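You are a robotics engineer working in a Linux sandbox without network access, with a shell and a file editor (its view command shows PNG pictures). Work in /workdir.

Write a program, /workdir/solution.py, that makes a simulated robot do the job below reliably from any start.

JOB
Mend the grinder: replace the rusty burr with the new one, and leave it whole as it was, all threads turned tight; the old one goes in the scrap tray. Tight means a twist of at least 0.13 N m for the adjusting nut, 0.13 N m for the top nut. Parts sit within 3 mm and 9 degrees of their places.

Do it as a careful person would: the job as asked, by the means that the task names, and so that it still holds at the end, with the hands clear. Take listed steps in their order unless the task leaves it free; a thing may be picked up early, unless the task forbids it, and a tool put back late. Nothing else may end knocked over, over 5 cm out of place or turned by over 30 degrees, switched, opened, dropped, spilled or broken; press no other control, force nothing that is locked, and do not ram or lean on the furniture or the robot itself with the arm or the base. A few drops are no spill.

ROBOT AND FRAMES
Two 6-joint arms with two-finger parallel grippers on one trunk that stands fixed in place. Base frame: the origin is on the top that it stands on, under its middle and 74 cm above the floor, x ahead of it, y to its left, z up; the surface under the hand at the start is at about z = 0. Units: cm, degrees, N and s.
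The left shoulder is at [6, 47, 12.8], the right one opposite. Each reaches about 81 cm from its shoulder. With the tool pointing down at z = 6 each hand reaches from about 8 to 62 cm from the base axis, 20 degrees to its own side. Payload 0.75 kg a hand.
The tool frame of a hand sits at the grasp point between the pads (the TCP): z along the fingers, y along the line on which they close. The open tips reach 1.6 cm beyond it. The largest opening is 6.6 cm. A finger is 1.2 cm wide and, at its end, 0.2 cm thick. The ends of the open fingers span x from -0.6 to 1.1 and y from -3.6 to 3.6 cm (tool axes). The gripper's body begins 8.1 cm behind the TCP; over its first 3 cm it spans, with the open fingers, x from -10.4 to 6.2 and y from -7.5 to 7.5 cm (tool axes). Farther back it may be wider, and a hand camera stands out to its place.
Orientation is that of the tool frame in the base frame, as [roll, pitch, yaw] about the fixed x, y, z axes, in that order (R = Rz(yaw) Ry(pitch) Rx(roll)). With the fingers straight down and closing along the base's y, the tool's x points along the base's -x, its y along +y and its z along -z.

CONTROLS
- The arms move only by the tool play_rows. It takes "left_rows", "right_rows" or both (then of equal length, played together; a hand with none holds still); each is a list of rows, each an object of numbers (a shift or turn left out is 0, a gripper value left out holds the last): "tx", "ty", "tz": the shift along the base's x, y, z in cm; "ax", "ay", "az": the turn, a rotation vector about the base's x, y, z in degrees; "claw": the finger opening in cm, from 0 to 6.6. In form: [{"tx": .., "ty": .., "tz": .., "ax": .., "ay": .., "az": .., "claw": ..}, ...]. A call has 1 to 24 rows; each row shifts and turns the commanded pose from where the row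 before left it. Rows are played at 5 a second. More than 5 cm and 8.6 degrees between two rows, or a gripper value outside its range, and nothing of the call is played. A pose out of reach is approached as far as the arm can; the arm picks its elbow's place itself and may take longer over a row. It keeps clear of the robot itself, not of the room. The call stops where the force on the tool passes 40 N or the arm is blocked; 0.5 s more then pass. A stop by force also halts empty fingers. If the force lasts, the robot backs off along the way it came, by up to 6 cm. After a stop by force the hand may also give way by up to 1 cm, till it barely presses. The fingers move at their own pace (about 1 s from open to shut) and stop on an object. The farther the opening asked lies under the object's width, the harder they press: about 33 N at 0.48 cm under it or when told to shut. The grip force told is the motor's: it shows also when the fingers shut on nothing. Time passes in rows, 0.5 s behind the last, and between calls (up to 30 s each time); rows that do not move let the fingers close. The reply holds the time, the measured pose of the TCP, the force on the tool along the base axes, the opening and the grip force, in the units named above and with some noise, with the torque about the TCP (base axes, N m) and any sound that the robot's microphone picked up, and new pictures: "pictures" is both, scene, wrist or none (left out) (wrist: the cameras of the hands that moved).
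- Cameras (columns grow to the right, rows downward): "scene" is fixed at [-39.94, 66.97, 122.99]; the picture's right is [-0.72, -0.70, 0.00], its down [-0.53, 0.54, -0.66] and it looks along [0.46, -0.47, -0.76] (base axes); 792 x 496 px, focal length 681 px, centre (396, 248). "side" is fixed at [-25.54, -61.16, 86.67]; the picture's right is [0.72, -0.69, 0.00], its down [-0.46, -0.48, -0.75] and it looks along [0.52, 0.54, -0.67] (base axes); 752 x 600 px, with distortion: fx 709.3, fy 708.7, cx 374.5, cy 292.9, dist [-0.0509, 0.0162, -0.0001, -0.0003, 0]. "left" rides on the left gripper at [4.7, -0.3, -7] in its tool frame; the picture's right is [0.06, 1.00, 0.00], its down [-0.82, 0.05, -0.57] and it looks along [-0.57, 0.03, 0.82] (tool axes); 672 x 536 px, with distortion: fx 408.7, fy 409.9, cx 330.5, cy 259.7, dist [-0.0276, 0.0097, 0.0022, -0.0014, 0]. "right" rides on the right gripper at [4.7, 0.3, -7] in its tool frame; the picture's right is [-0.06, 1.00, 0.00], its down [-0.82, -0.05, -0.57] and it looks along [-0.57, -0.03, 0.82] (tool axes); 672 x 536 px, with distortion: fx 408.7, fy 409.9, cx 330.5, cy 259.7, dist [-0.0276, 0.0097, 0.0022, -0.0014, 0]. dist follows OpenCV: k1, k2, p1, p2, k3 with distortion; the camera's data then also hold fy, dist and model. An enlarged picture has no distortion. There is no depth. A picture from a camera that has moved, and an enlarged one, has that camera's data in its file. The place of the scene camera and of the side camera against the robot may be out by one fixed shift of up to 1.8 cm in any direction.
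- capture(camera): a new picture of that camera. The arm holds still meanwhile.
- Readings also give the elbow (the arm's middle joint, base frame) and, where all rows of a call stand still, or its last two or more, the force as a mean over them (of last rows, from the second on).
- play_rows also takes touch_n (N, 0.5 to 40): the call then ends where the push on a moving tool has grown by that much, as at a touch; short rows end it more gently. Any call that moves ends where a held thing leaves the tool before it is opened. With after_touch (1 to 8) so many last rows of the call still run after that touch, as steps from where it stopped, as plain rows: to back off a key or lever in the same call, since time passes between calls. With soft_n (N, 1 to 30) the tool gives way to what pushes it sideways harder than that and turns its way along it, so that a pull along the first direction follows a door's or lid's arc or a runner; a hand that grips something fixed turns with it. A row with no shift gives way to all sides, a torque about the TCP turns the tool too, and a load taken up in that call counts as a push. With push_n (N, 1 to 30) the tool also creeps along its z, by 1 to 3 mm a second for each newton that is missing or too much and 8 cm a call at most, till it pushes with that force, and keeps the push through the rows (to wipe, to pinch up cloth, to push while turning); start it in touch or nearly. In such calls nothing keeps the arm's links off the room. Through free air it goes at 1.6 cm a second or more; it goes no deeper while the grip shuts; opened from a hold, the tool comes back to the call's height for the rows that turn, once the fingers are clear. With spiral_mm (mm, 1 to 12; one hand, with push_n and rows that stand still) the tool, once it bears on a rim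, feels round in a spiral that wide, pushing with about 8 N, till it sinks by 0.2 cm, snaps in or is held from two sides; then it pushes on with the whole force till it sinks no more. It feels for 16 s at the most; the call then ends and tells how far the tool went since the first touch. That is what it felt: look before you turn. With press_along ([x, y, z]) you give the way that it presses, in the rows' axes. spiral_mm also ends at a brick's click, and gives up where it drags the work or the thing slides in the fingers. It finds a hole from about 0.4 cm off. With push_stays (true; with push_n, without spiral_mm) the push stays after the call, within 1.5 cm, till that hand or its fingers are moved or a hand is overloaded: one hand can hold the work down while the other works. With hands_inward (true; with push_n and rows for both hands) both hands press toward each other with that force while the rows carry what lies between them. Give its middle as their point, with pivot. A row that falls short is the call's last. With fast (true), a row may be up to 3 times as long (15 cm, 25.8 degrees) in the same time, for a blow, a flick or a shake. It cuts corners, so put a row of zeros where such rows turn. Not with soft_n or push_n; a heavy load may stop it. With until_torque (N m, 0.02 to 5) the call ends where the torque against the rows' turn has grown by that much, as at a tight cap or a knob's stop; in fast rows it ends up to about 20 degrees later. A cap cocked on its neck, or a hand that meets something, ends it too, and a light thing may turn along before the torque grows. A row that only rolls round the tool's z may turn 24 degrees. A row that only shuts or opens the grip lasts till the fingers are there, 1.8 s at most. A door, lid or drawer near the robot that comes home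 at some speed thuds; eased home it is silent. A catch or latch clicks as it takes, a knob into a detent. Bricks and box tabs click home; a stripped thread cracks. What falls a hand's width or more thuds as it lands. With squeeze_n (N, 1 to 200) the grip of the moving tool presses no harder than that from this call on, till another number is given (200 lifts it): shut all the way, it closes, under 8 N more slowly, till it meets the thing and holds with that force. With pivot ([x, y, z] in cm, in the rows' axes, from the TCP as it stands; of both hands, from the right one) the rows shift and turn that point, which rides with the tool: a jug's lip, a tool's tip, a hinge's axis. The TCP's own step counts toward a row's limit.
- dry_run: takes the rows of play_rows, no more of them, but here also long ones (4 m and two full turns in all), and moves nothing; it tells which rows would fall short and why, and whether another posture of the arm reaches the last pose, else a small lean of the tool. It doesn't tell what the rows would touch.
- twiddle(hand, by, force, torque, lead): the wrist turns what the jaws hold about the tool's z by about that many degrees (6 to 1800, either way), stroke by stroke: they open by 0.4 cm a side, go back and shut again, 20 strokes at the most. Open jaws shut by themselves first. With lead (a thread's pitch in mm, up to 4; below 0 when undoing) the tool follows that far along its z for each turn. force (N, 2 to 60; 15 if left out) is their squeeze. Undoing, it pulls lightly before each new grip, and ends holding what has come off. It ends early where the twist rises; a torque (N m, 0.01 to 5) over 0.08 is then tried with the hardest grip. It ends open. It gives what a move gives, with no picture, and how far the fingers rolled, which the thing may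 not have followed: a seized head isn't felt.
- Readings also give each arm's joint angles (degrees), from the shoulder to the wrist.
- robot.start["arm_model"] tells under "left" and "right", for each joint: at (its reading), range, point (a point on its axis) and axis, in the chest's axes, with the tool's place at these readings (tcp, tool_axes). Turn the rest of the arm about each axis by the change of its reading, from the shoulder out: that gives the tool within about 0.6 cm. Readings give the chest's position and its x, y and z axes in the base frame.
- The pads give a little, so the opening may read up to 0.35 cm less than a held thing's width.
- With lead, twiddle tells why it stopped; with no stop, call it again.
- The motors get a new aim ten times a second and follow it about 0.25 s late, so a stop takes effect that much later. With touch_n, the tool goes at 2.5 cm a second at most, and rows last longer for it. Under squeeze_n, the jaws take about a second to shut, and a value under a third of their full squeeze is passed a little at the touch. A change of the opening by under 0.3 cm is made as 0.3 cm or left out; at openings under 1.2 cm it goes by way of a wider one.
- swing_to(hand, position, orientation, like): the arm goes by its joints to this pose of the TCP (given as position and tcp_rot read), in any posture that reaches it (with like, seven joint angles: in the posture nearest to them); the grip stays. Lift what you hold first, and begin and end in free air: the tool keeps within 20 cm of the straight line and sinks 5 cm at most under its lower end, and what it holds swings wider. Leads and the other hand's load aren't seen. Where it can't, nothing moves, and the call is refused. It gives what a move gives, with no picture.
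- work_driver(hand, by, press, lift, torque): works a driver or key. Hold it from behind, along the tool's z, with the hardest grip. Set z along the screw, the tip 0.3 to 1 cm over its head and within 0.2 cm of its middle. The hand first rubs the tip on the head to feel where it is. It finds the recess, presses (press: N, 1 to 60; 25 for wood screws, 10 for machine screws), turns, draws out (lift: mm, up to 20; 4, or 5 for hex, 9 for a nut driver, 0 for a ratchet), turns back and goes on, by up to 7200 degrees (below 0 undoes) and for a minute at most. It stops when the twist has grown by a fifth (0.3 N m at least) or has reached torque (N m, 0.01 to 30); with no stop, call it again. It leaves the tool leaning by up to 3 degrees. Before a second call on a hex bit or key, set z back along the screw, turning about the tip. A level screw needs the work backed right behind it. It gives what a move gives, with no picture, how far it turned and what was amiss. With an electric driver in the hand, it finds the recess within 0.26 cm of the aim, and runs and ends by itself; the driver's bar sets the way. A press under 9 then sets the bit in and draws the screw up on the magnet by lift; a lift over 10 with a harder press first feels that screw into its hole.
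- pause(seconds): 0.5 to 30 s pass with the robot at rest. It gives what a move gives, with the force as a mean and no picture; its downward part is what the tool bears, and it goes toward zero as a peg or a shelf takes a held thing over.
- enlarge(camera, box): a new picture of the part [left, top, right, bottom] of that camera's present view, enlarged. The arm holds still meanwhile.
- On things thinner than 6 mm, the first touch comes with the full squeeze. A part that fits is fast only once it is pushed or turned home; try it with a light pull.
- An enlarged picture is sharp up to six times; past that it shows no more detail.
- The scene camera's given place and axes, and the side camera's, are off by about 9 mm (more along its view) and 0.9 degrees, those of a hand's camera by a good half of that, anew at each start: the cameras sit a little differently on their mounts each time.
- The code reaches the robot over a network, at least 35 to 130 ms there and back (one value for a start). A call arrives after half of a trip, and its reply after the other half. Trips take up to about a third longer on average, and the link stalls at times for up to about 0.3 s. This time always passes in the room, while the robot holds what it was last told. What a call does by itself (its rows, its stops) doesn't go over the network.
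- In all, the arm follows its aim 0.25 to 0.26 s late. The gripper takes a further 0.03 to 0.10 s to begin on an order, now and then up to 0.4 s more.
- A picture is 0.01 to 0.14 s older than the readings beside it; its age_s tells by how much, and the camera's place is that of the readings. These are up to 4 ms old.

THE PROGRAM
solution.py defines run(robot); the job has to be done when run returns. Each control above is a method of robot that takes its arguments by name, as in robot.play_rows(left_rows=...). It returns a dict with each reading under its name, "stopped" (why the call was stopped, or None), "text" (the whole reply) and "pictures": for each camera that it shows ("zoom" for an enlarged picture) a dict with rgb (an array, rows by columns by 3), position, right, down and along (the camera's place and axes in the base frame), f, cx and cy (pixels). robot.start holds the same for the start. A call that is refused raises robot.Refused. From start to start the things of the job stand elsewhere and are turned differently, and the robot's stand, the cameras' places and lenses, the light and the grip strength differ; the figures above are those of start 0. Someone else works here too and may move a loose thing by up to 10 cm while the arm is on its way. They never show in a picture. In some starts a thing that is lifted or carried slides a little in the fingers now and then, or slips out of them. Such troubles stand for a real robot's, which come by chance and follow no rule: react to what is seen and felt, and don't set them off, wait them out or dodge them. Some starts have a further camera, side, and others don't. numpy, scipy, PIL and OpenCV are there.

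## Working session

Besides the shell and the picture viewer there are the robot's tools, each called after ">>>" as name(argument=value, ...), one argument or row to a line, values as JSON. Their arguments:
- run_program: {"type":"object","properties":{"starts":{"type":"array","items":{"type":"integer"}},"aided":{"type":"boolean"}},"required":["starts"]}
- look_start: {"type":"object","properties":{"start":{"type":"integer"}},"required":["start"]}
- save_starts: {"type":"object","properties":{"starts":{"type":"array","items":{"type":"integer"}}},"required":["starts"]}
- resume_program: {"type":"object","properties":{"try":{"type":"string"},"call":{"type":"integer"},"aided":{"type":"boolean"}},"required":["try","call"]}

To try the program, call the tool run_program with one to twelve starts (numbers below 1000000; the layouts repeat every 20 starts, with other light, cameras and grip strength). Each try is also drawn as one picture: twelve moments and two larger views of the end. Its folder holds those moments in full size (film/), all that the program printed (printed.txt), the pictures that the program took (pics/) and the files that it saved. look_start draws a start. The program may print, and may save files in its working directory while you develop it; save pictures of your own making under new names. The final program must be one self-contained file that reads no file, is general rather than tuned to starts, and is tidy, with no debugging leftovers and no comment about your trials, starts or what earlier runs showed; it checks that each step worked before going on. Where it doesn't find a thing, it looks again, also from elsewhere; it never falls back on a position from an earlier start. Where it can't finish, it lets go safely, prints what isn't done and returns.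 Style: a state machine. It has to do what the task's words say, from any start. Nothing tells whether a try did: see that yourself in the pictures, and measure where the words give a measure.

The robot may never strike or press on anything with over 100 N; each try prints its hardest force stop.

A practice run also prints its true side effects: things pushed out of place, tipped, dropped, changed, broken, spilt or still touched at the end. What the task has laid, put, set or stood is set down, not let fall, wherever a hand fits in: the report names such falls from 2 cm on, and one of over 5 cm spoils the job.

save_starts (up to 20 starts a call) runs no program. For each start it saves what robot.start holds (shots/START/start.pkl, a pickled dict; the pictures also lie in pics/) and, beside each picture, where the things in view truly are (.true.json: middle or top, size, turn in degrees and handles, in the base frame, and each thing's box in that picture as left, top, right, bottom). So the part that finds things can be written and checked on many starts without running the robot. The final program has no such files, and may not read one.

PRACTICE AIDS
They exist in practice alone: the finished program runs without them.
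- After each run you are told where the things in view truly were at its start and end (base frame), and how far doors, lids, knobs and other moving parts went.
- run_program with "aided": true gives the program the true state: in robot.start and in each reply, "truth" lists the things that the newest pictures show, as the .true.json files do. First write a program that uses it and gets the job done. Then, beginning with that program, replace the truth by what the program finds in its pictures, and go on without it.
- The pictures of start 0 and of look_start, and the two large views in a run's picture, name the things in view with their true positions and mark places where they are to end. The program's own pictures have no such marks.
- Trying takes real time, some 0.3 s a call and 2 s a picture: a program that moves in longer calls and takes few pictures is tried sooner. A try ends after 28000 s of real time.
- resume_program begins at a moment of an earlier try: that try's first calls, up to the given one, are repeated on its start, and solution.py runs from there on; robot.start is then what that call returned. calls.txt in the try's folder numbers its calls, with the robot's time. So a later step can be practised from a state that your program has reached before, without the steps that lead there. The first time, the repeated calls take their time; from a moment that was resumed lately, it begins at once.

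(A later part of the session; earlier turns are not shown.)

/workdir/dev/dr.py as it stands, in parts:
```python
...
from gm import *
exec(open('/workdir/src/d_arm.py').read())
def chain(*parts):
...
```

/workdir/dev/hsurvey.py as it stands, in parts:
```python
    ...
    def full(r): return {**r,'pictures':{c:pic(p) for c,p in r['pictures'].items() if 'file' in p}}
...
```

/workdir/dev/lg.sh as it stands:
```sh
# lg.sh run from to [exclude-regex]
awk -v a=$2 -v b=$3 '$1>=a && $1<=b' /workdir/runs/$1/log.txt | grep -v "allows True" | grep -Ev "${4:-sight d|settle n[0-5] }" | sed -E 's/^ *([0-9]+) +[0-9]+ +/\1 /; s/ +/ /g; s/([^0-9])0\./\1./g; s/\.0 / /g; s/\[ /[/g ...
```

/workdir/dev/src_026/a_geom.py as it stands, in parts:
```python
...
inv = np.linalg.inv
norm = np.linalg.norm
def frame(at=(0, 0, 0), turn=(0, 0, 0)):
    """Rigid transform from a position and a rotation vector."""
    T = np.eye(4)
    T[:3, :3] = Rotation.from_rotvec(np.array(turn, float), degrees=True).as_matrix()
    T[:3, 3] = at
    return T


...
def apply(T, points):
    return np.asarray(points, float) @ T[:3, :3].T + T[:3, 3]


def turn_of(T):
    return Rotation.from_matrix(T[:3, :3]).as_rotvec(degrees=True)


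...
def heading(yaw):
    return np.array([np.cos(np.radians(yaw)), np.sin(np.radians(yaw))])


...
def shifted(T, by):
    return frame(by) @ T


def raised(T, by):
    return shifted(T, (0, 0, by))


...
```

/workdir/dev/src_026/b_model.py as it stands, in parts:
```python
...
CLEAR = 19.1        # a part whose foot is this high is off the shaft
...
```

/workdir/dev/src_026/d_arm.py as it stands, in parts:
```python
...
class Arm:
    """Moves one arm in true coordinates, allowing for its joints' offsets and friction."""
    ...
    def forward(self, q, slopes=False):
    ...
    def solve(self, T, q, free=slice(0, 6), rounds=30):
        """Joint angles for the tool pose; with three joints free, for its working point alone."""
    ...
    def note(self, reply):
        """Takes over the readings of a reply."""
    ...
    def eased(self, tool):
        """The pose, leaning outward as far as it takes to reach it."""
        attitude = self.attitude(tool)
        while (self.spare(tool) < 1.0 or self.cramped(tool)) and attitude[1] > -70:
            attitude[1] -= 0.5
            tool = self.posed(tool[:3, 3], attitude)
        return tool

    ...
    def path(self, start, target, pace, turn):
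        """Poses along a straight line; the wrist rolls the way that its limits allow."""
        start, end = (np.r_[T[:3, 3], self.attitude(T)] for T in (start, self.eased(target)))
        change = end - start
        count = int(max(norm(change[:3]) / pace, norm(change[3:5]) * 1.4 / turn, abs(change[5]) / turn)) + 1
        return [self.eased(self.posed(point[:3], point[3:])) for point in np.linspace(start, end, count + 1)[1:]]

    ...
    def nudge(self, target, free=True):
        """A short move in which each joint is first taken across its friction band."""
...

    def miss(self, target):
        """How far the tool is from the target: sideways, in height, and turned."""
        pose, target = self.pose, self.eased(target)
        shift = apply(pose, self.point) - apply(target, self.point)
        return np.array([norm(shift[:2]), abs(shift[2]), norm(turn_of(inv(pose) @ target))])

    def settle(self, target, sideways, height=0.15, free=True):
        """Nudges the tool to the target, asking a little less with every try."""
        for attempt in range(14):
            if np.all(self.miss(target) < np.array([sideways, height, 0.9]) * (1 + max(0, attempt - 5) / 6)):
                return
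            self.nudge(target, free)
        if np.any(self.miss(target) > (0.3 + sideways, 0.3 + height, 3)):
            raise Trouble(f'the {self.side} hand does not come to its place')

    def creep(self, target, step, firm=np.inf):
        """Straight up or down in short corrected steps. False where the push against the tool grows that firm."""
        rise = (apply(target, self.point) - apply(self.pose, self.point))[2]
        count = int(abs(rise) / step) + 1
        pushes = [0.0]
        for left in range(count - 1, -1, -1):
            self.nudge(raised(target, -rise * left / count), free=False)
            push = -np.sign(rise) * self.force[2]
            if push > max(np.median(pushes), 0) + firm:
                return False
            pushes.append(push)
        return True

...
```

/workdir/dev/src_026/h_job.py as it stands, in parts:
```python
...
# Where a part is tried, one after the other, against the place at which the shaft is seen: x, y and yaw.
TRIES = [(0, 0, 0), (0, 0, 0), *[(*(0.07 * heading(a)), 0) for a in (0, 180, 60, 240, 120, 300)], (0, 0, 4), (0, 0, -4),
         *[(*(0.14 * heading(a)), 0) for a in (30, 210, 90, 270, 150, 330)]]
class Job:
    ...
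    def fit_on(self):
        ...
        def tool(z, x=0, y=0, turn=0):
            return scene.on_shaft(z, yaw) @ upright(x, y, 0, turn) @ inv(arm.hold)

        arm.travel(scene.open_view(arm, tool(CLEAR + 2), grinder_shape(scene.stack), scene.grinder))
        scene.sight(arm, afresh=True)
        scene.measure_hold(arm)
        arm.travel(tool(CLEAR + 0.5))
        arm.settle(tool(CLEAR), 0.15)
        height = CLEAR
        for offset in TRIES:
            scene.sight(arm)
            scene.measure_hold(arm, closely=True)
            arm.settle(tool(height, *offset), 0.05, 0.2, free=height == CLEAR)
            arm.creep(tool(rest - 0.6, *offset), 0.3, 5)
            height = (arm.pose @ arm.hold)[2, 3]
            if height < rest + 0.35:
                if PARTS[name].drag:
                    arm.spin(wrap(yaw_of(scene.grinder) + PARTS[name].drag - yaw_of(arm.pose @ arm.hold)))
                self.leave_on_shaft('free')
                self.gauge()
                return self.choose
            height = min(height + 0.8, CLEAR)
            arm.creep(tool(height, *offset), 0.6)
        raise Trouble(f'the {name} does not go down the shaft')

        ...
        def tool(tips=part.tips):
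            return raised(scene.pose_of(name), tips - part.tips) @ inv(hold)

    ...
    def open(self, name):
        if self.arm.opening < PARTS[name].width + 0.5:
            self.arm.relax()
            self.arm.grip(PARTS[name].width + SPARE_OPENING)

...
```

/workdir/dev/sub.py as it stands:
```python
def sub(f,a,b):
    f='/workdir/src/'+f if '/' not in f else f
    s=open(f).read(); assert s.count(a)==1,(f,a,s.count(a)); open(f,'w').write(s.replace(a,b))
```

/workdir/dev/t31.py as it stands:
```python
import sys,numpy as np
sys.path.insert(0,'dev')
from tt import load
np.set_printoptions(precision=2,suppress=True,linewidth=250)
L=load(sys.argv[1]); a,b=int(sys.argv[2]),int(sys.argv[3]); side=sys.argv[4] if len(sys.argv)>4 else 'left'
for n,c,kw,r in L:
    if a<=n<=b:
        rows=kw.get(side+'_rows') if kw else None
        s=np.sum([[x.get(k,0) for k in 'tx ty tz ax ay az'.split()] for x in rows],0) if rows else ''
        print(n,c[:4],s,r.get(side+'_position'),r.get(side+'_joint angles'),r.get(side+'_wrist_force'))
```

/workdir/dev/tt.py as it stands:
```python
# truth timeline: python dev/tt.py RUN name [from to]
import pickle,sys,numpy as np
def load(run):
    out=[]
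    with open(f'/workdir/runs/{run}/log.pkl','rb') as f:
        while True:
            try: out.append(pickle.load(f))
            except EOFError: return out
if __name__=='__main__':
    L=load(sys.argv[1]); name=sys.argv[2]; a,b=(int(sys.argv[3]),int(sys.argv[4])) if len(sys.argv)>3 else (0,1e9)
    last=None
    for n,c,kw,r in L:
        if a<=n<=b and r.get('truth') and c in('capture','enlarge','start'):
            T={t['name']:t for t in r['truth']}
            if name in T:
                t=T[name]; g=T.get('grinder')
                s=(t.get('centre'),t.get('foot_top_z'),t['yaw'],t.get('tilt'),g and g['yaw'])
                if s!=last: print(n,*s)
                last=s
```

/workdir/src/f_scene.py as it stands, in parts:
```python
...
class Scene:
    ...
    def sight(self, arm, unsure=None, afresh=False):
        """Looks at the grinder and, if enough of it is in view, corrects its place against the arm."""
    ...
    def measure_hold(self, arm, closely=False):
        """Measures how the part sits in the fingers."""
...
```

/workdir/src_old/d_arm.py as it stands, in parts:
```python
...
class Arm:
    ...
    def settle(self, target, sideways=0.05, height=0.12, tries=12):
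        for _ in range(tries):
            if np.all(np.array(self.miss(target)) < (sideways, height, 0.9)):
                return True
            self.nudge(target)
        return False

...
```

```bash
cd /workdir && python dev/t31.py 026_start205 610 656 | grep -v None; sed -n 1,200p dev/mock.py | grep -n "band\|sag\|stick" | head -20
```

```text
610 play [ -0.07   0.34  19.84 -20.18  -3.94  -0.08] [17.47, -12.54, 26.89] [79.3, 41.0, 0.0, 23.4, -0.5, 87.6, -1.7] [-0.6, 3.4, -2.6]
611 play [ 4.67 24.61 -3.19 18.58 10.57 36.67] [22.08, 11.97, 24.26] [67.3, 0.1, 0.0, 87.5, -3.8, 85.1, 23.5] [2.5, -3.5, 0.0]
614 play [-0.34 -0.74 -1.39  0.85  1.13 -0.48] [21.75, 11.76, 23.66] [67.7, 0.6, 0.0, 88.0, -3.4, 84.7, 24.0] [0.7, 0.1, 0.7]
615 play [ 0.5  -0.04 -0.88  0.23  0.02  0.52] [21.99, 11.7, 22.83] [67.2, 1.0, 0.0, 89.1, -3.2, 83.4, 23.9] [0.7, -0.3, 1.1]
616 play [ 0.14 -0.22  0.32 -0.49 -0.1   0.06] [22.17, 11.72, 22.66] [66.9, 1.2, 0.0, 89.2, -3.0, 83.3, 23.6] [-1.5, 2.2, -2.7]
617 play [-0.25  0.02  1.06 -1.14 -1.26 -0.78] [22.05, 11.54, 22.84] [67.5, 1.2, 0.0, 88.8, -3.6, 83.3, 23.6] [0.0, 0.9, -2.5]
621 play [-0.02  0.09 -0.63  0.09  0.18 -0.04] [22.08, 11.45, 22.69] [67.5, 1.1, 0.0, 89.4, -3.6, 82.4, 23.5] [1.5, -5.3, 0.1]
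622 play [ 0.03 -0.06 -0.49  0.26  0.13 -0.05] [22.11, 11.42, 22.54] [67.5, 1.1, 0.0, 89.6, -3.6, 82.0, 23.5] [1.9, -3.5, 1.2]
623 play [ 0.02 -0.03 -0.38  0.11  0.08 -0.04] [22.12, 11.38, 22.21] [67.5, 1.1, 0.0, 90.3, -3.6, 81.3, 23.5] [1.5, -2.2, 0.8]
624 play [ 0.01 -0.02 -0.34  0.07  0.02 -0.06] [22.08, 11.4, 22.05] [67.5, 1.1, 0.0, 90.6, -3.5, 81.1, 23.5] [0.2, -2.9, 0.7]
625 play [ 0.21 -0.04 -0.79  0.64  0.34  0.23] [22.16, 11.4, 21.63] [67.3, 1.3, 0.0, 91.1, -3.4, 80.5, 23.4] [-1.0, -0.1, 1.3]
626 play [-0.33  0.06  0.53 -1.18 -0.37  0.14] [22.05, 11.36, 21.51] [67.5, 1.3, 0.0, 91.3, -3.4, 80.3, 24.1] [1.0, -2.2, 0.4]
627 play [ 0.27  0.11 -0.29 -0.03  0.06  0.45] [22.19, 11.34, 21.24] [67.3, 1.3, 0.0, 91.9, -3.4, 79.4, 24.0] [0.5, -2.4, 0.4]
628 play [-0.24 -0.17 -0.48  0.25  0.12 -0.5 ] [22.13, 11.31, 20.88] [67.3, 1.3, 0.0, 92.5, -3.3, 78.8, 24.0] [1.7, -1.1, -0.2]
629 play [ 0.29  0.1  -0.39  0.11  0.12  0.4 ] [22.32, 11.36, 20.74] [67.0, 1.3, 0.0, 92.9, -3.1, 78.3, 23.6] [0.9, -1.3, 1.2]
630 play [-0.17 -0.21 -0.82  1.02 -0.34 -0.99] [22.16, 11.26, 20.03] [67.5, 1.6, 0.0, 93.8, -3.7, 77.3, 23.6] [-0.7, 0.6, 0.8]
631 play [-0.03  0.12 -0.01  0.    0.15  0.05] [22.16, 11.31, 19.88] [67.5, 1.6, 0.0, 94.0, -3.8, 77.2, 23.6] [0.7, -0.9, 1.0]
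632 play [-0.    0.04  0.23 -1.17 -0.43 -0.04] [22.16, 11.26, 19.73] [67.5, 1.6, 0.0, 94.3, -3.8, 76.8, 23.6] [1.0, -1.9, 0.9]
633 play [ 0.   -0.01 -0.29 -0.02  0.05 -0.01] [22.19, 11.23, 19.54] [67.5, 1.6, 0.0, 94.7, -3.8, 76.2, 23.7] [0.3, -1.7, 0.9]
634 play [ 0.03 -0.05 -0.53  0.32  0.12 -0.01] [22.22, 11.26, 19.21] [67.5, 1.6, 0.0, 95.4, -3.9, 75.4, 23.7] [0.9, -0.7, 1.6]
635 play [-0.09 -0.16 -0.89  0.73  0.39  0.4 ] [22.19, 11.25, 18.89] [67.6, 1.7, 0.0, 95.9, -3.9, 74.8, 24.3] [-0.8, 3.2, 7.2]
636 play [-0.03  0.11  1.99 -1.19 -0.53  0.1 ] [22.04, 11.34, 19.5] [67.7, 1.7, 0.0, 94.7, -3.9, 76.7, 24.3] [0.2, 0.3, -2.3]
637 play [ 0.19  0.26  0.07 -0.   -0.02  0.37] [22.09, 11.39, 19.74] [67.6, 1.4, 0.0, 94.6, -3.9, 76.7, 24.2] [1.0, -2.0, -1.6]
641 play [ 0.04 -0.02  0.01  0.04 -0.01 -0.03] [22.23, 11.48, 19.75] [67.4, 1.4, 0.0, 94.6, -3.9, 76.7, 24.0] [1.7, -2.7, 0.0]
642 play [-0.25 -0.1  -0.    0.04 -0.   -0.49] [21.99, 11.36, 19.72] [67.8, 1.4, 0.0, 94.6, -3.9, 76.7, 24.3] [1.5, -3.0, -1.5]
643 play [ 0.24  0.12 -0.   -0.   -0.    0.49] [22.14, 11.4, 19.73] [67.5, 1.4, 0.0, 94.6, -3.9, 76.7, 24.1] [0.9, -3.1, -0.7]
644 play [-0.05 -0.03  0.    0.01 -0.   -0.15] [22.14, 11.4, 19.73] [67.5, 1.4, 0.0, 94.6, -3.9, 76.7, 24.1] [1.3, -3.9, -2.1]
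645 play [-0.03 -0.01 -0.    0.01 -0.   -0.08] [22.14, 11.4, 19.73] [67.5, 1.4, 0.0, 94.6, -3.9, 76.7, 24.1] [1.5, -2.3, -2.1]
646 play [-0.01 -0.01 -0.    0.   -0.   -0.04] [22.14, 11.4, 19.73] [67.5, 1.4, 0.0, 94.6, -3.9, 76.7, 24.1] [0.3, -1.0, -2.1]
647 play [-0.01 -0.   -0.    0.   -0.   -0.02] [22.17, 11.42, 19.73] [67.5, 1.4, 0.0, 94.6, -3.9, 76.7, 24.1] [0.9, -2.6, -1.8]
648 play [-0.14 -0.06 -0.    0.   -0.   -0.25] [22.16, 11.45, 19.73] [67.5, 1.4, 0.0, 94.6, -3.9, 76.9, 23.7] [0.6, -0.2, -2.6]
649 play [ 0.   -0.03  0.    0.06 -0.02 -0.21] [22.14, 11.48, 19.72] [67.5, 1.4, 0.0, 94.6, -3.9, 76.9, 23.7] [0.3, 0.6, -2.4]
650 play [ 0.02 -0.06 -0.26 -0.32 -0.14 -0.11] [22.18, 11.39, 19.75] [67.5, 1.4, 0.0, 94.6, -3.9, 76.6, 23.5] [0.8, -3.2, -0.2]
651 play [ 0.02 -0.05 -0.53  0.26  0.19  0.41] [22.23, 11.25, 19.61] [67.5, 1.4, 0.0, 94.9, -3.9, 75.9, 24.1] [1.3, -2.4, 1.0]
652 play [ 0.03 -0.01 -0.38  0.1   0.07 -0.1 ] [22.14, 11.31, 19.11] [67.5, 1.4, 0.0, 95.8, -3.7, 75.0, 23.8] [1.0, -1.7, -0.2]
653 play [ 0.26  0.11 -0.3   0.01  0.03  0.21] [22.31, 11.34, 19.01] [67.2, 1.4, 0.0, 96.1, -3.6, 74.6, 23.6] [0.3, -2.0, 0.9]
654 play [-0.18 -0.18 -0.8   0.57  0.44  0.12] [22.31, 11.31, 18.87] [67.3, 1.4, 0.0, 96.3, -3.8, 74.2, 23.7] [-0.4, 1.1, 8.7]
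655 play [-0.11  0.08  2.18 -1.12 -0.62 -0.49] [22.19, 11.37, 19.62] [67.3, 1.5, 0.0, 94.7, -3.6, 76.4, 23.7] [-0.2, 0.8, -2.7]
656 play [0.   0.14 0.08 0.03 0.08 0.07] [22.15, 11.35, 19.63] [67.4, 1.5, 0.0, 94.7, -3.6, 76.4, 23.5] [1.7, -3.6, -1.8]
```

```bash
cd /workdir && sed -n 1,30p dev/t30.py; cat dev/rec.py; cat dev/sub.py
```

```text
from t28 import *
ims=[]
class A:
    def __init__(s,side): s.side=side
class Sh2(Shot):
    camera=property(lambda s:s.q)
for f in sorted(glob.glob('/workdir/v/survey_%s*.pkl'%(sys.argv[1] if len(sys.argv)>1 else ''))):
    S=pickle.load(open(f,'rb')); arms={k:A(k) for k in('left','right')}
    sc=Sc(dict(grinder=S['grinder'],stack=S['stack'],lying={},missing=[],rolls={},bare=None)); sc.arms=list(arms.values())
    sc.chart([Sh2(arms[c['side']],c['camera'],view(c),[([Solid(*x) for x in a],b) for a,b in c['front']]) for c in S['shots']])
    T=S['T']; sc.lying['tray']=upright(*T['boxmill scrap']['top'][:2],0,T['boxmill scrap']['yaw']); sc.measure_room(sc.room>0)
    r=sc.room_at(T['burr']['centre'])[0]; sc.lying['burr']=upright(*T['burr']['centre'][:2]); sc.measure_room(sc.room>0)
    t=T['leaflet']; p=apply(inv(upright(*t['centre'][:2],0,t['yaw'])),np.c_[CELLS,0*sc.room]); depth=np.minimum(21-abs(p[:,0]),9.65-abs(p[:,1]))
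    print(S['run'][-3:],'%.1f %.1f;'%(r,depth[sc.room>0].max()),end=' ')
    im=panel(((sc.room>0)*90+sc.room*5)[:,None],S); cv2.putText(im,S['run'][-3:],(4,20),0,.6,(255,255,0),2); ims.append(im)
sheet(ims,6,270,asp=.77)
import pickle as _pk, time as _time
class Rec:
    """dev wrapper: logs every call and reply"""
    def __init__(s, robot):
        s._r=robot; s.Refused=robot.Refused; s.start=robot.start; s.log=[]; s.n=0
        s._add('start',{},robot.start)
    def _add(s,name,kw,r):
        q={k:v for k,v in r.items() if k!='pictures'}
        q['pictures']={c:{k:v for k,v in p.items() if k!='rgb'} for c,p in (r.get('pictures') or {}).items()}
        s.log.append((s.n,name,kw,q))
        with open('log.pkl','ab') as f: _pk.dump(s.log[-1],f)
    def __getattr__(s,name):
        f=getattr(s._r,name)
        def g(**kw):
            s.n+=1
            t0=_time.time(); r=f(**kw); r['real']=_time.time()-t0; s._add(name,kw,r); return r
        return g
def sub(f,a,b):
    f='/workdir/src/'+f if '/' not in f else f
    s=open(f).read(); assert s.count(a)==1,(f,a,s.count(a)); open(f,'w').write(s.replace(a,b))
```

```bash
cd /workdir && cat > dev/t32.py <<'E'
# (aim,q) per call -> v/joints.pkl
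import sys,glob,pickle,re,os,numpy as np
sys.path.insert(0,'/workdir/dev')
from tt import load
exec('\n'.join(open(f).read() for f in sorted(glob.glob('/workdir/src/[a-d]*.py'))))
class R: pass
out={}
for d in sorted(glob.glob('/workdir/runs/026_*')):
    run=os.path.basename(d); L=load(run); r=R(); r.start=L[0][3]
    for p in r.start['pictures'].values(): p['rgb']=np.zeros((8,8,3),np.uint8)
    arms={s:Arm(r,s) for s in('left','right')}; cmd={s:a.forward(a.aim) for s,a in arms.items()}
    states=[(int(l.split()[0]),l.split()[3]) for l in open(d+'/log.txt') if ' == ' in l]
    rows=[]
    for n,c,kw,rep in L[1:]:
        for s,a in arms.items():
            if c=='swing_to' and kw['hand']==s:
                cmd[s]=frame(kw['position']); cmd[s][:3,:3]=Rotation.from_euler('xyz',kw['orientation'],degrees=True).as_matrix()
            if c=='play_rows' and s+'_rows' in kw:
                for x in kw[s+'_rows']:
                    v=[x.get(k,0) for k in 'tx ty tz ax ay az'.split()]
                    T=cmd[s].copy(); T[:3,3]+=v[:3]; T[:3,:3]=frame(turn=v[3:])[:3,:3]@T[:3,:3]; cmd[s]=T
                st=[b for k,b in states if k<n][-1]
                if st=='fit_on':
                    a.note(rep); rows.append((n,s,len(kw[s+'_rows']),a.solve(cmd[s],a.q),a.q,a.force,a.read[:3,3]))
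    out[run]=rows; print(run,len(rows))
pickle.dump(out,open('/workdir/v/joints.pkl','wb'))
E
time python dev/t32.py && cat > dev/t33.py <<'E'
import pickle,numpy as np,cv2
D=pickle.load(open('/workdir/v/joints.pkl','rb'))
runs=['026_start205','026_start210','026_start212','026_start215']
W=260; im=np.full((W*len(runs),W*5,3),255,np.uint8)
for i,run in enumerate(runs):
    R=D[run]
    for j in range(5):
        o=np.array([j*W+W//2,i*W+W//2]); k=70
        cv2.line(im,(o[0]-W//2+5,o[1]),(o[0]+W//2-5,o[1]),(200,200,200)); cv2.line(im,(o[0],o[1]-W//2+5),(o[0],o[1]+W//2-5),(200,200,200))
        for t in(-1,-.5,.5,1): cv2.circle(im,(int(o[0]+k*t),o[1]),2,(0,160,0),-1); cv2.circle(im,(o[0],int(o[1]+k*t)),2,(0,160,0),-1)
        for a,b in zip(R,R[1:]):
            if a[1]==b[1] and b[0]-a[0]<5 and b[2]==1 and abs(b[5][2])<3.5 and abs(a[5][2])<3.5:
                r0=b[3][j]-a[4][j]; dq=b[4][j]-a[4][j]
                if abs(r0)<1.8 and abs(dq)<1.8: cv2.circle(im,(int(o[0]+k*r0),int(o[1]-k*dq)),1,(200,0,0),-1)
cv2.imwrite('/workdir/v/a.png',im)
E
python dev/t33.py
```

```text
026_start202 197
026_start203 322
026_start205 547
026_start206 188
026_start210 518
026_start211 180
026_start212 456
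026_start215 194
026_start216 228
026_start217 296
026_start218 215
026_start219 182
real	0m7.299s
user	0m7.432s
sys	0m0.068s
```

View /workdir/v/a.png

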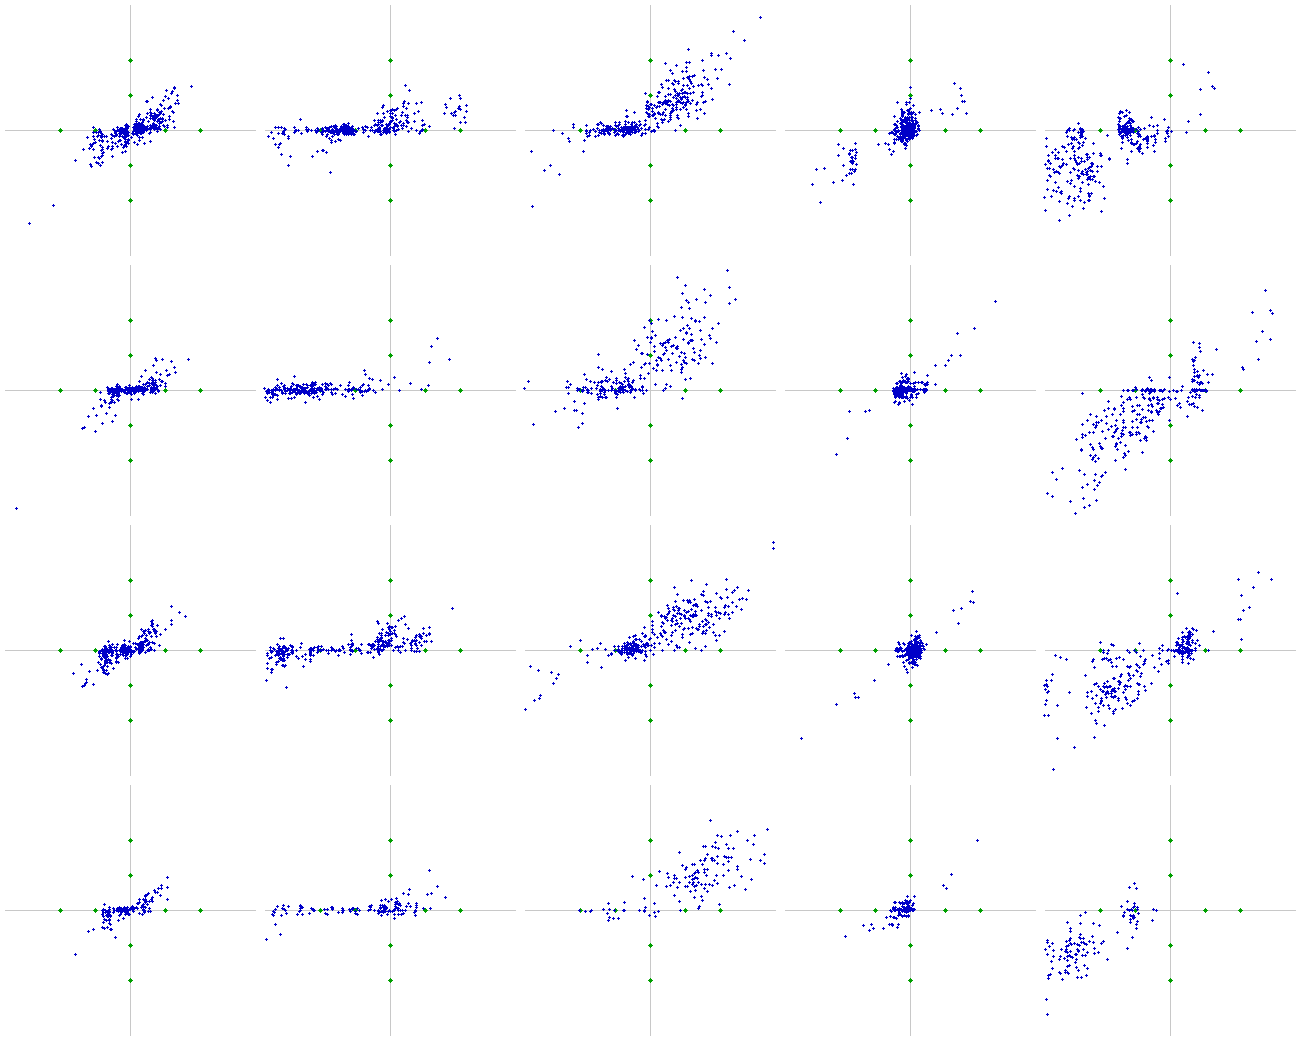

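```bash
cd /workdir && cat > dev/t34.py <<'E'
import pickle,numpy as np
np.set_printoptions(precision=2,suppress=True,linewidth=200)
D=pickle.load(open('/workdir/v/joints.pkl','rb'))
for run,a,b in(('026_start205',612,655),('026_start210',1180,1224)):
    R=[x for x in D[run] if a<=x[0]<=b]
    for j in(2,4):
        print(run,j,'r ',' '.join('%5.2f'%(x[3][j]-x[4][j]) for x in R[1:]))
        print(run,j,'dq',' '.join('%5.2f'%(y[4][j]-x[4][j]) for x,y in zip(R,R[1:])))
# descents
seqs=[]
for run,R in D.items():
    s=[]
    for a,b in zip(R,R[1:]):
        if b[0]-a[0]==1 and b[2]==1 and b[5][2]<3.5 and b[3][2]-a[3][2]>0.15 and b[3][4]-a[3][4]<-0.1: s.append(b[3]-b[4])
        else:
            if len(s)>5: seqs.append(np.array(s))
            s=[]
print(len(seqs))
for al in(0,.2,.35,.5,.7,1):
    e=[]
    for s in seqs:
        m=s[0].copy()
        for k,r in enumerate(s[1:]):
            if k>1: e.append(r-m)
            m+=al*(r-m)
    e=np.array(e); print(al,e.std(0),(e[:,2]+e[:,4]).std()*.39)
E
python dev/t34.py
```

```text
026_start205 2 r  -0.60 -1.36 -1.39 -0.58 -0.35 -0.43 -0.23 -0.24  0.06 -0.03 -0.12  0.05 -0.45 -0.47  0.05  0.13 -0.08 -0.16 -0.82 -0.51 -0.67 -0.68 -0.59 -0.60 -0.60 -0.60 -0.62 -0.59 -0.79 -0.18  0.09 -0.41 -0.16 -0.01 -0.61
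026_start205 2 dq  1.15 -0.01 -0.31  0.52  0.31  0.61  0.32  0.50  0.26  0.60  0.58  0.32  0.97  0.25  0.26  0.39  0.67  0.53 -1.25 -0.06  0.05  0.01 -0.06  0.00  0.00  0.00  0.02 -0.02  0.10  0.01  0.20  0.97  0.21  0.30 -1.60
026_start205 4 r  -0.76 -0.62 -0.60 -0.79 -0.91 -0.74 -1.04 -1.07 -1.37 -1.04 -0.97 -1.05 -0.56 -0.40 -1.11 -1.09 -0.88 -0.82 -0.67 -0.65 -0.59 -0.54 -0.55 -0.55 -0.54 -0.54 -0.53 -0.66 -0.57 -1.17 -1.08 -0.75 -0.91 -1.03 -0.83
026_start205 4 dq -1.40 -0.03  0.00 -0.86 -0.43 -0.73 -0.25 -0.52 -0.27 -0.88 -0.61 -0.47 -1.02 -0.14 -0.42 -0.57 -0.75 -0.60  1.91  0.04 -0.00 -0.03  0.01  0.00  0.00  0.00 -0.01  0.12 -0.03 -0.31 -0.64 -0.88 -0.39 -0.43  2.22
026_start210 2 r  -0.60 -1.87 -1.58 -1.14 -1.81 -2.00 -2.12 -0.81 -0.65 -0.74 -0.04 -0.43 -0.31 -0.32 -0.41 -2.25 -2.28 -1.05 -0.74 -0.80 -1.05 -1.17 -0.59 -0.56 -0.70 -0.50 -0.36 -1.70 -1.07 -0.48 -0.78 -0.43 -0.43 -0.43 -0.43
026_start210 2 dq  1.71  0.12 -0.93  0.15  0.02 -0.01 -0.28  0.11  0.53  0.75 -0.05  1.03  0.51  0.62  0.69 -1.02 -0.88 -0.31 -0.30  0.06  0.14  0.23 -0.07  0.63  0.77  0.43  0.47 -1.33 -1.55  0.16 -0.05  0.00  0.00  0.00  0.00
026_start210 4 r   0.17  0.76  0.45  0.43  0.38  0.76  0.83  0.19  0.01  0.03 -0.42 -0.19 -0.20 -0.17 -0.15  1.04  1.05  0.08 -0.25  0.19  0.53  0.31 -0.11  0.04 -0.01 -0.11 -0.20  0.72  0.11 -0.07  0.34 -0.14 -0.14 -0.14 -0.14
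026_start210 4 dq -1.35  0.29  0.19  0.04  0.09 -0.30  0.43 -0.63 -0.42 -0.60 -0.14 -0.81 -0.56 -0.60 -0.58  1.38  0.82  0.59 -0.05 -0.44 -0.11  0.22 -0.28 -0.74 -0.53 -0.48 -0.48  1.49  1.44 -0.62  0.07  0.00  0.00  0.00  0.00
67
0 [0.22 0.65 0.39 0.12 0.32 0.21] 0.06879627121327592
0.2 [0.15 0.36 0.26 0.1  0.23 0.16] 0.04346688677221596
0.35 [0.14 0.31 0.23 0.1  0.22 0.16] 0.03971745150768379
0.5 [0.13 0.29 0.23 0.1  0.22 0.16] 0.03889927783859587
0.7 [0.14 0.28 0.23 0.1  0.22 0.16] 0.03952128419633021
1 [0.15 0.29 0.24 0.11 0.24 0.17] 0.042572593386436805
```

```bash
cd /workdir && python - <<'E'
import sys; sys.path.insert(0,'dev')
from sub import sub
sub('d_arm.py','''    def miss(self, target):
        """How far the tool is from the target: sideways, in height, and turned."""
        pose, target = self.pose, self.eased(target)
        shift = apply(pose, self.point) - apply(target, self.point)
        return np.array([norm(shift[:2]), abs(shift[2]), norm(turn_of(inv(pose) @ target))])

    def settle(self, target, sideways, height=0.15, free=True):''','''    def way_to(self, target):
        return apply(self.eased(target), self.point) - apply(self.pose, self.point)

    def miss(self, target):
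        """How far the tool is from the target: sideways, in height, and turned."""
        way = self.way_to(target)
        return np.array([norm(way[:2]), abs(way[2]), norm(turn_of(inv(self.pose) @ self.eased(target)))])

    def settle(self, target, sideways, height=0.15):''')
sub('d_arm.py','''            self.nudge(target, free)
''','''            self.nudge(target)
''')
sub('d_arm.py','''        """Straight up or down in short corrected steps. False where the push against the tool grows that firm."""
        rise = (apply(target, self.point) - apply(self.pose, self.point))[2]
        count = int(abs(rise) / step) + 1
        pushes = [0.0]
        for left in range(count - 1, -1, -1):
            self.nudge(raised(target, -rise * left / count), free=False)
''','''        """Up or down in short steps, steering against drift. False where the push on the tool grows that firm."""
        rise = self.way_to(target)[2]
        pushes, steer = [0.0], np.zeros(2)
        for left in np.linspace(rise, 0, int(abs(rise) / step) + 2)[1:]:
            self.nudge(shifted(target, (*steer, -left)), free=False)
            steer = np.clip(steer + 0.5 * self.way_to(raised(target, -left))[:2], -0.35, 0.35)
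''')
sub('h_job.py','''TRIES = [(0, 0, 0), (0, 0, 0), *[(*(0.07 * heading(a)), 0) for a in (0, 180, 60, 240, 120, 300)], (0, 0, 4), (0, 0, -4),''',
'''TRIES = [(0, 0, 0), *[(*(0.07 * heading(a)), 0) for a in (0, 180, 60, 240, 120, 300)], (0, 0, 4), (0, 0, -4),''')
sub('h_job.py','''        height = CLEAR
        for offset in TRIES:
            scene.sight(arm)
            scene.measure_hold(arm, closely=True)
            arm.settle(tool(height, *offset), 0.05, 0.2, free=height == CLEAR)
''','''        height, lowest, tries = CLEAR, CLEAR, TRIES
        while tries:
            offset, *tries = tries
            scene.sight(arm)
            scene.measure_hold(arm, closely=True)
            if height == CLEAR:
                arm.settle(tool(CLEAR, *offset), 0.05, 0.2)
''')
sub('h_job.py','''            height = min(height + 0.8, CLEAR)
''','''            if height < lowest - 1:
                lowest, tries = height, TRIES
            height = min(height + 2, CLEAR)
''')
E
W=230 bash dev/lg.sh 026_start203 370 440 | head -50
```

```text
370 close w4.12 g33 F[-1.9 4. .8] roll -4 
372 creep to 15.69 [.09 .18 .41] Fz -2 -4 Fxy [-.4 .] 
373 rise .01 T[[27.2, 11.2] z y-105 t0] T[[27.5, 11.2] z15.6 y-115 t0] .99/183
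378 creep to 17.62 [.1 .12 .51] Fz -4 -4 -3 -3 -4 Fxy [.4 .1] 
379 rise -.01 T[[27.2, 11.2] z y-105 t0] T[[27.4, 11.2] z17.6 y-115 t0] .99/185
383 creep to 19.63 [.11 .03 .56] Fz -4 -3 -4 -3 Fxy [-.3 1.4] 
384 rise -.02 T[[27.2, 11.2] z y-105 t0] T[[27.4, 11.2] z19.6 y-115 t0] .99/179
385 hold d[-.03 -.04 .02 -.08 .18 -.23] on [-.08 -.14 19.65] y-1 t.7 T[[27.4, 11.2] z19.6 y-115 t0] .81/159
385 -- lift_off left grinder [27.45 11.51 256.53] T[[27.2, 11.2] z y-105 t0] 
385 == park adj
390 hold d[. . -. .13 . -.42] on [-21.62 9.94 4.54] y58 t.4 T[[42.7, 29.6] z4.6 y-57 t0] .80/160
392 creep False to 1.65 [.1 2.85 .54] Fz 6 Fxy [-2.1 -.3] 
392 -- park left Trouble('something is in the way of the adj') grinder [27.45 11.51 256.53] T[[27.2, 11.2] z y-105 t0] 
392 == recover adj
414 creep to 21.41 [.16 .75 1.43] Fz -4 -4 -5 -4 -4 -4 -4 -4 -4 -4 -3 -4 -3 -3 -3 -3 -4 -4 -4 -3 -4 Fxy [-.6 .7] 
414 -- recover left grinder [27.45 11.51 256.53] T[[27.2, 11.2] z y-105 t0] 
414 == take_stock adj
421 gauge cover 10.26 T[[27.5, 11.1] z10.3 y-105 t0] .96/113 .96/113
421 -- take_stock right grinder [27.42 11.52 256.67] T[[27.2, 11.2] z y-105 t0] 
423 == park adj
427 hold d[. . -. -.08 -.11 -.27] on [-9. -15.44 4.61] y-32 t.3 T[[14.8, 23.8] z4.5 y-146 t0] .81/160
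434 creep False to .04 [.06 1.24 .17] Fz 2 2 0 -1 1 10 Fxy [-1.2 5.8] 
439 creep to 3.17 [.07 .09 .31] Fz -3 -3 -3 Fxy [-.3 -.4] 
440 spot adj r2 .8478260869565217 roll None [14.02 23.93 .03] y-137 t d[.01 .13 -. -2.11] T[[14.3, 23.9] z y-145 t0] .85/153
440 -- park left grinder [27.42 11.52 256.67] T[[27.2, 11.2] z y-105 t0] 
440 == lift_off cover
```

```bash
cd /workdir && W=200 bash dev/lg.sh 026_start203 975 1012 "zzz"; echo; W=200 bash dev/lg.sh 026_start211 745 790; echo; W=200 bash dev/lg.sh 026_start212 728 775; echo;  W=200 bash dev/lg.sh 026_start216 830 885
```

```text
991 tighten idle -.01 Mz .05 .04 .06 .04 .06 .04 .01 .02 .01 .00 .05 .02 .05 .03 .02 .04 .00 .04 .04 .03 -.01 .00 .03 .04 .01 .03 .01 .01 .02 .00 .02 .04 .03 .14 .14 .14 .12 .28 .30 .27 .26 
994 sight d[-. . . -. . -.] .57/257 .57/257
994 gauge adj RAISED 14.16 T[[27.3, 11.0] z14 y-127 t0] 
994 -- screw_on left Trouble('the grinder is not where it was') grinder [27.22 11.29 255.06] T[[27.1, 11.1] z y-107 t0] 
994 == recover adj
1005 creep to 22.05 [.09 .84 1.48] Fz -2 -2 -3 -2 -3 -2 -3 -3 -3 Fxy [-.1 .2] 
1005 -- recover left grinder [27.22 11.29 255.06] T[[27.1, 11.1] z y-107 t0] 
1005 == take_stock adj
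1009 sight d[. .15 .05 -.04 -.01 -.02] .91/241 .91/241
1010 sight d[. .03 .02 -.08 .01 -.01] .91/243 .91/243
1010 gauge adj 13.96 T[[27.3, 11.0] z14 y-127 t0] .98/74 .98/74
1010 -- take_stock left grinder [27.43 11.15 255.11] T[[27.1, 11.1] z y-107 t0] 
1010 == screw_on adj

745 gauge cover 10.32 T[[25.0, 8.2] z10.3 y-119 t0] .89/212 .89/212
745 -- fit_on left grinder [25.04 8.16 241.88] T[[24.8, 8.2] z y-118 t0] 
745 == pick_up adj
751 spot adj r2 .9217391304347826 roll None [22.08 25.93 .05] y-86 t d[-.06 -.02 .01 3.39] T[[22.2, 25.8] z y-105 t0] .92/124
758 creep to 1.29 [.36 .14 .8] Fz 2 2 2 2 Fxy [1.2 -.4] 
759 spot adj r2 0 roll None [22.08 25.93 .05] y-86 t d[-. -. . .] T[[29.1, 30.0] z y-113 t0] -
759 spot adj r12 0 roll None [22.08 25.93 .05] y-86 t d[-. -. . .] T[[29.1, 30.0] z y-113 t0] .45/72
759 -- pick_up left Trouble('the adj is not where it was') grinder [25.04 8.16 241.88] T[[24.8, 8.2] z y-118 t0] 
759 == recover cover
783 creep to 22.37 [.18 .53 1.11] Fz -3 -3 -3 -3 -3 -3 -2 -3 -2 -3 -3 -3 -2 -2 -2 -2 -2 -2 -3 -2 -2 -3 Fxy [.2 -.1] 
783 -- recover left grinder [25.04 8.16 241.88] T[[24.8, 8.2] z y-118 t0] 
783 == take_stock cover
788 gauge cover 10.20 T[[25.0, 8.2] z10.3 y-119 t0] .92/146 .92/146
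788 -- take_stock left grinder [24.98 8.17 241.94] T[[24.8, 8.2] z y-118 t0] 
788 == search cover

729 gauge cover 10.30 T[[17.2, 12.6] z10.3 y-71 t0] .96/221 .96/221
729 -- fit_on left grinder [16.5 12.62 286.56] T[[16.8, 12.5] z y-73 t0] 
729 == pick_up adj
735 spot adj r2 .9163179916317992 roll None [32.19 33.61 -.15] y-91 t d[.37 .12 -. -1.72] T[[32.8, 33.2] z y-90 t0] .92/130
741 settle n6 [.16 .08 .33] 
745 creep to 1.05 [.06 .1 .34] Fz 3 2 2 2 Fxy [. .2] 
746 spot adj r2 0 roll None [32.19 33.61 -.15] y-91 t d[. . . .] T[[34.3, 27.7] z y-90 t0] -
746 spot adj r12 .9652173913043478 roll None [33.78 27.55 -.19] y-90 t d[6.05 1.64 -.05 .67] T[[34.3, 27.7] z y-90 t0] .97/134
746 -- pick_up left Trouble('the fingers do not get round the adj') grinder [16.5 12.62 286.56] T[[16.8, 12.5] z y-73 t0] 
746 == recover cover
771 creep to 22.28 [.17 .63 1.1] Fz -2 -2 -3 -3 -4 -3 -3 -2 -3 -2 -3 -3 -3 -2 -3 -2 -3 -3 -2 -2 -2 -2 -2 Fxy [.8 .1] 
771 -- recover left grinder [16.5 12.62 286.56] T[[16.8, 12.5] z y-73 t0] 
771 == take_stock cover

831 close w4.13 g30 F[1.3 -3.5 -.4] roll 161 
836 gauge adj 14.94 T[[17.6, 4.7] z14.9 y-112 t0] .72/190 .72/190
843 settle n7 [.06 .1 .18] 
844 close w4.03 g30 F[1. .7 .] roll 160 
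849 gauge adj 14.79 T[[17.6, 4.7] z14.7 y-71 t0] .72/190 .72/190
851 close w4.08 g30 F[.4 -3.5 6.] roll 160 
856 gauge adj 14.64 T[[17.6, 4.7] z14.6 y-35 t0] .71/187 .71/187
858 close w4.13 g30 F[-1.2 2.4 .8] roll 159 
859 -- screw_on left Trouble('the left arm did not get through (stopped in row 5 (left hand): the torque grew by the amount asked; the commanded pose is now the measured one)') grinder [17.9 5.04 215.
859 == recover adj
869 creep to 22.37 [.21 .53 .82] Fz -1 -2 -2 -3 -2 -2 -3 -2 Fxy [-.3 2.7] 
869 -- recover left grinder [17.9 5.04 215.52] T[[17.5, 4.9] z y-145 t0] 
869 == take_stock adj
875 gauge adj 14.65 T[[17.6, 4.7] z14.6 y-103 t0] .84/80 .84/80
875 -- take_stock left grinder [17.99 4.99 215.58] T[[17.5, 4.9] z y-145 t0] 
875 == screw_on adj
```

```bash
cd /workdir && python - <<'E'
import sys; sys.path.insert(0,'dev')
from tt import load
for run,ns in (('026_start216',(852,857,858,859,860)),('026_start210',(1725,1738,1739,1740,1741))):
    for n,c,kw,r in load(run):
        if n in ns: print(n,c,r.get('left_position'),r.get('left_joint angles'),r.get('left_wrist_force'),r.get('left_moment'),r.get('left_opening'))
        if n==ns[3]: print(r['text'][:330])
E
W=200 bash dev/lg.sh 026_start216 875 980 | head -30
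```

```text
852 play_rows [17.61, 4.54, 16.52] [75.3, 15.8, 0.0, 81.0, -1.3, 82.2, -159.3] [0.0, -3.1, 6.2] [0.06, 0.17, 0.01] 4.03
857 play_rows [17.61, 4.61, 16.39] [75.0, 15.9, 0.0, 81.1, -0.7, 82.3, 159.6] [-1.5, 5.1, -1.5] [-0.09, -0.08, 0.01] 5.62
858 play_rows [17.61, 4.62, 16.38] [74.9, 15.9, 0.0, 81.1, -0.4, 82.3, 159.5] [-1.2, 2.4, 0.8] [0.03, 0.05, 0.02] 4.13
859 play_rows [17.66, 4.58, 16.34] [74.8, 15.7, 0.0, 81.5, -0.3, 81.7, 90.5] [0.0, 0.5, 4.6] [-0.09, 0.08, -0.05] 4.13
time: 891.8
left_position: [17.66, 4.58, 16.34]
left_tcp_rot: [-178.9, 0.4, -164.3]
left_wrist_force: [0.0, 0.5, 4.6]
left_moment: [-0.09, 0.08, -0.05]
left_opening: 4.13
left_grip_force: 30.0
left_joint angles: [74.8, 15.7, 0.0, 81.5, -0.3, 81.7, 90.5]
left_elbow: [9.61, 33.61, 40.09]
right_position: [25.09, -43.12, 32.27]
righ
860 swing_to [17.66, 4.58, 16.34] [74.8, 15.7, 0.0, 81.5, -0.3, 81.7, 90.6] [0.5, 1.1, 5.9] [-0.03, 0.05, -0.04] 4.13
1725 play_rows [30.09, 4.99, 19.53] [60.2, 24.9, 0.0, 61.3, -0.1, 92.5, -159.6] [-3.1, 4.8, -0.1] [-0.12, -0.05, 0.01] 2.36
1738 play_rows [30.17, 4.93, 19.47] [60.2, 25.2, 0.0, 60.9, -0.1, 92.6, 159.7] [2.1, -1.9, 0.6] [0.01, 0.05, 0.01] 3.94
1739 play_rows [30.16, 4.92, 19.47] [60.1, 25.2, 0.0, 60.9, 0.0, 92.6, 159.7] [-1.1, 0.4, -0.4] [-0.04, -0.14, 0.04] 2.39
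1740 play_rows [30.12, 4.93, 19.45] [60.3, 24.9, 0.0, 61.5, -0.2, 92.1, 103.2] [-1.4, 2.3, -0.6] [0.0, -0.06, -0.02] 2.39
time: 1576.3
left_position: [30.12, 4.93, 19.45]
left_tcp_rot: [-178.5, -0.1, -137.0]
left_wrist_force: [-1.4, 2.3, -0.6]
left_moment: [0.0, -0.06, -0.02]
left_opening: 2.39
left_grip_force: 32.7
left_joint angles: [60.3, 24.9, 0.0, 61.5, -0.2, 92.1, 103.2]
left_elbow: [14.91, 31.4, 37.49]
right_position: [24.68, -41.41, 32.43]

1741 swing_to [30.12, 4.93, 19.44] [60.3, 24.9, 0.0, 61.5, -0.2, 92.0, 103.3] [-0.5, 1.2, 7.9] [0.05, 0.04, -0.01] 2.39
875 gauge adj 14.65 T[[17.6, 4.7] z14.6 y-103 t0] .84/80 .84/80
875 -- take_stock left grinder [17.99 4.99 215.58] T[[17.5, 4.9] z y-145 t0] 
875 == screw_on adj
887 creep to 15.84 [.02 .19 .36] Fz 1 2 1 2 1 2 2 Fxy [-.1 -.6] 
888 gauge adj 14.59 T[[17.6, 4.7] z14.6 y-103 t0] .71/180 .71/180
894 settle n6 [.04 .05 .53] 
901 gauge adj 14.59 T[[17.6, 4.7] z14.6 y-103 t0] .72/183 .72/183
903 close w4.03 g30 F[. -.9 3.2] roll 160 
908 gauge adj 14.44 T[[17.6, 4.7] z14.4 y-65 t0] .70/189 .70/189
910 close w4.13 g30 F[-1.3 5.1 -1.2] roll 160 
915 gauge adj 14.29 T[[17.6, 4.7] z14.2 y-25 t0] .64/187 .67/187
916 close w4.08 g30 F[-.2 -.9 -.5] roll 160 
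959 tighten False idle .01 Mz -.01 .02 .01 .02 .05 .05 .02 .05 .05 .02 .06 .04 .03 .00 .03 .02 .02 .01 .03 .00 .00 .00 -.01 .06 .04 .06 .01 .02 .02 .01 .04 .02 .04 .04 .07 .00 .06 .03 .03 .06 .03 .04 
963 gauge adj 14.13 T[[17.6, 4.7] z14.1 y20 t0] .76/184 .76/184
964 close w4.08 g30 F[-.6 2.8 .3] roll 161 
```

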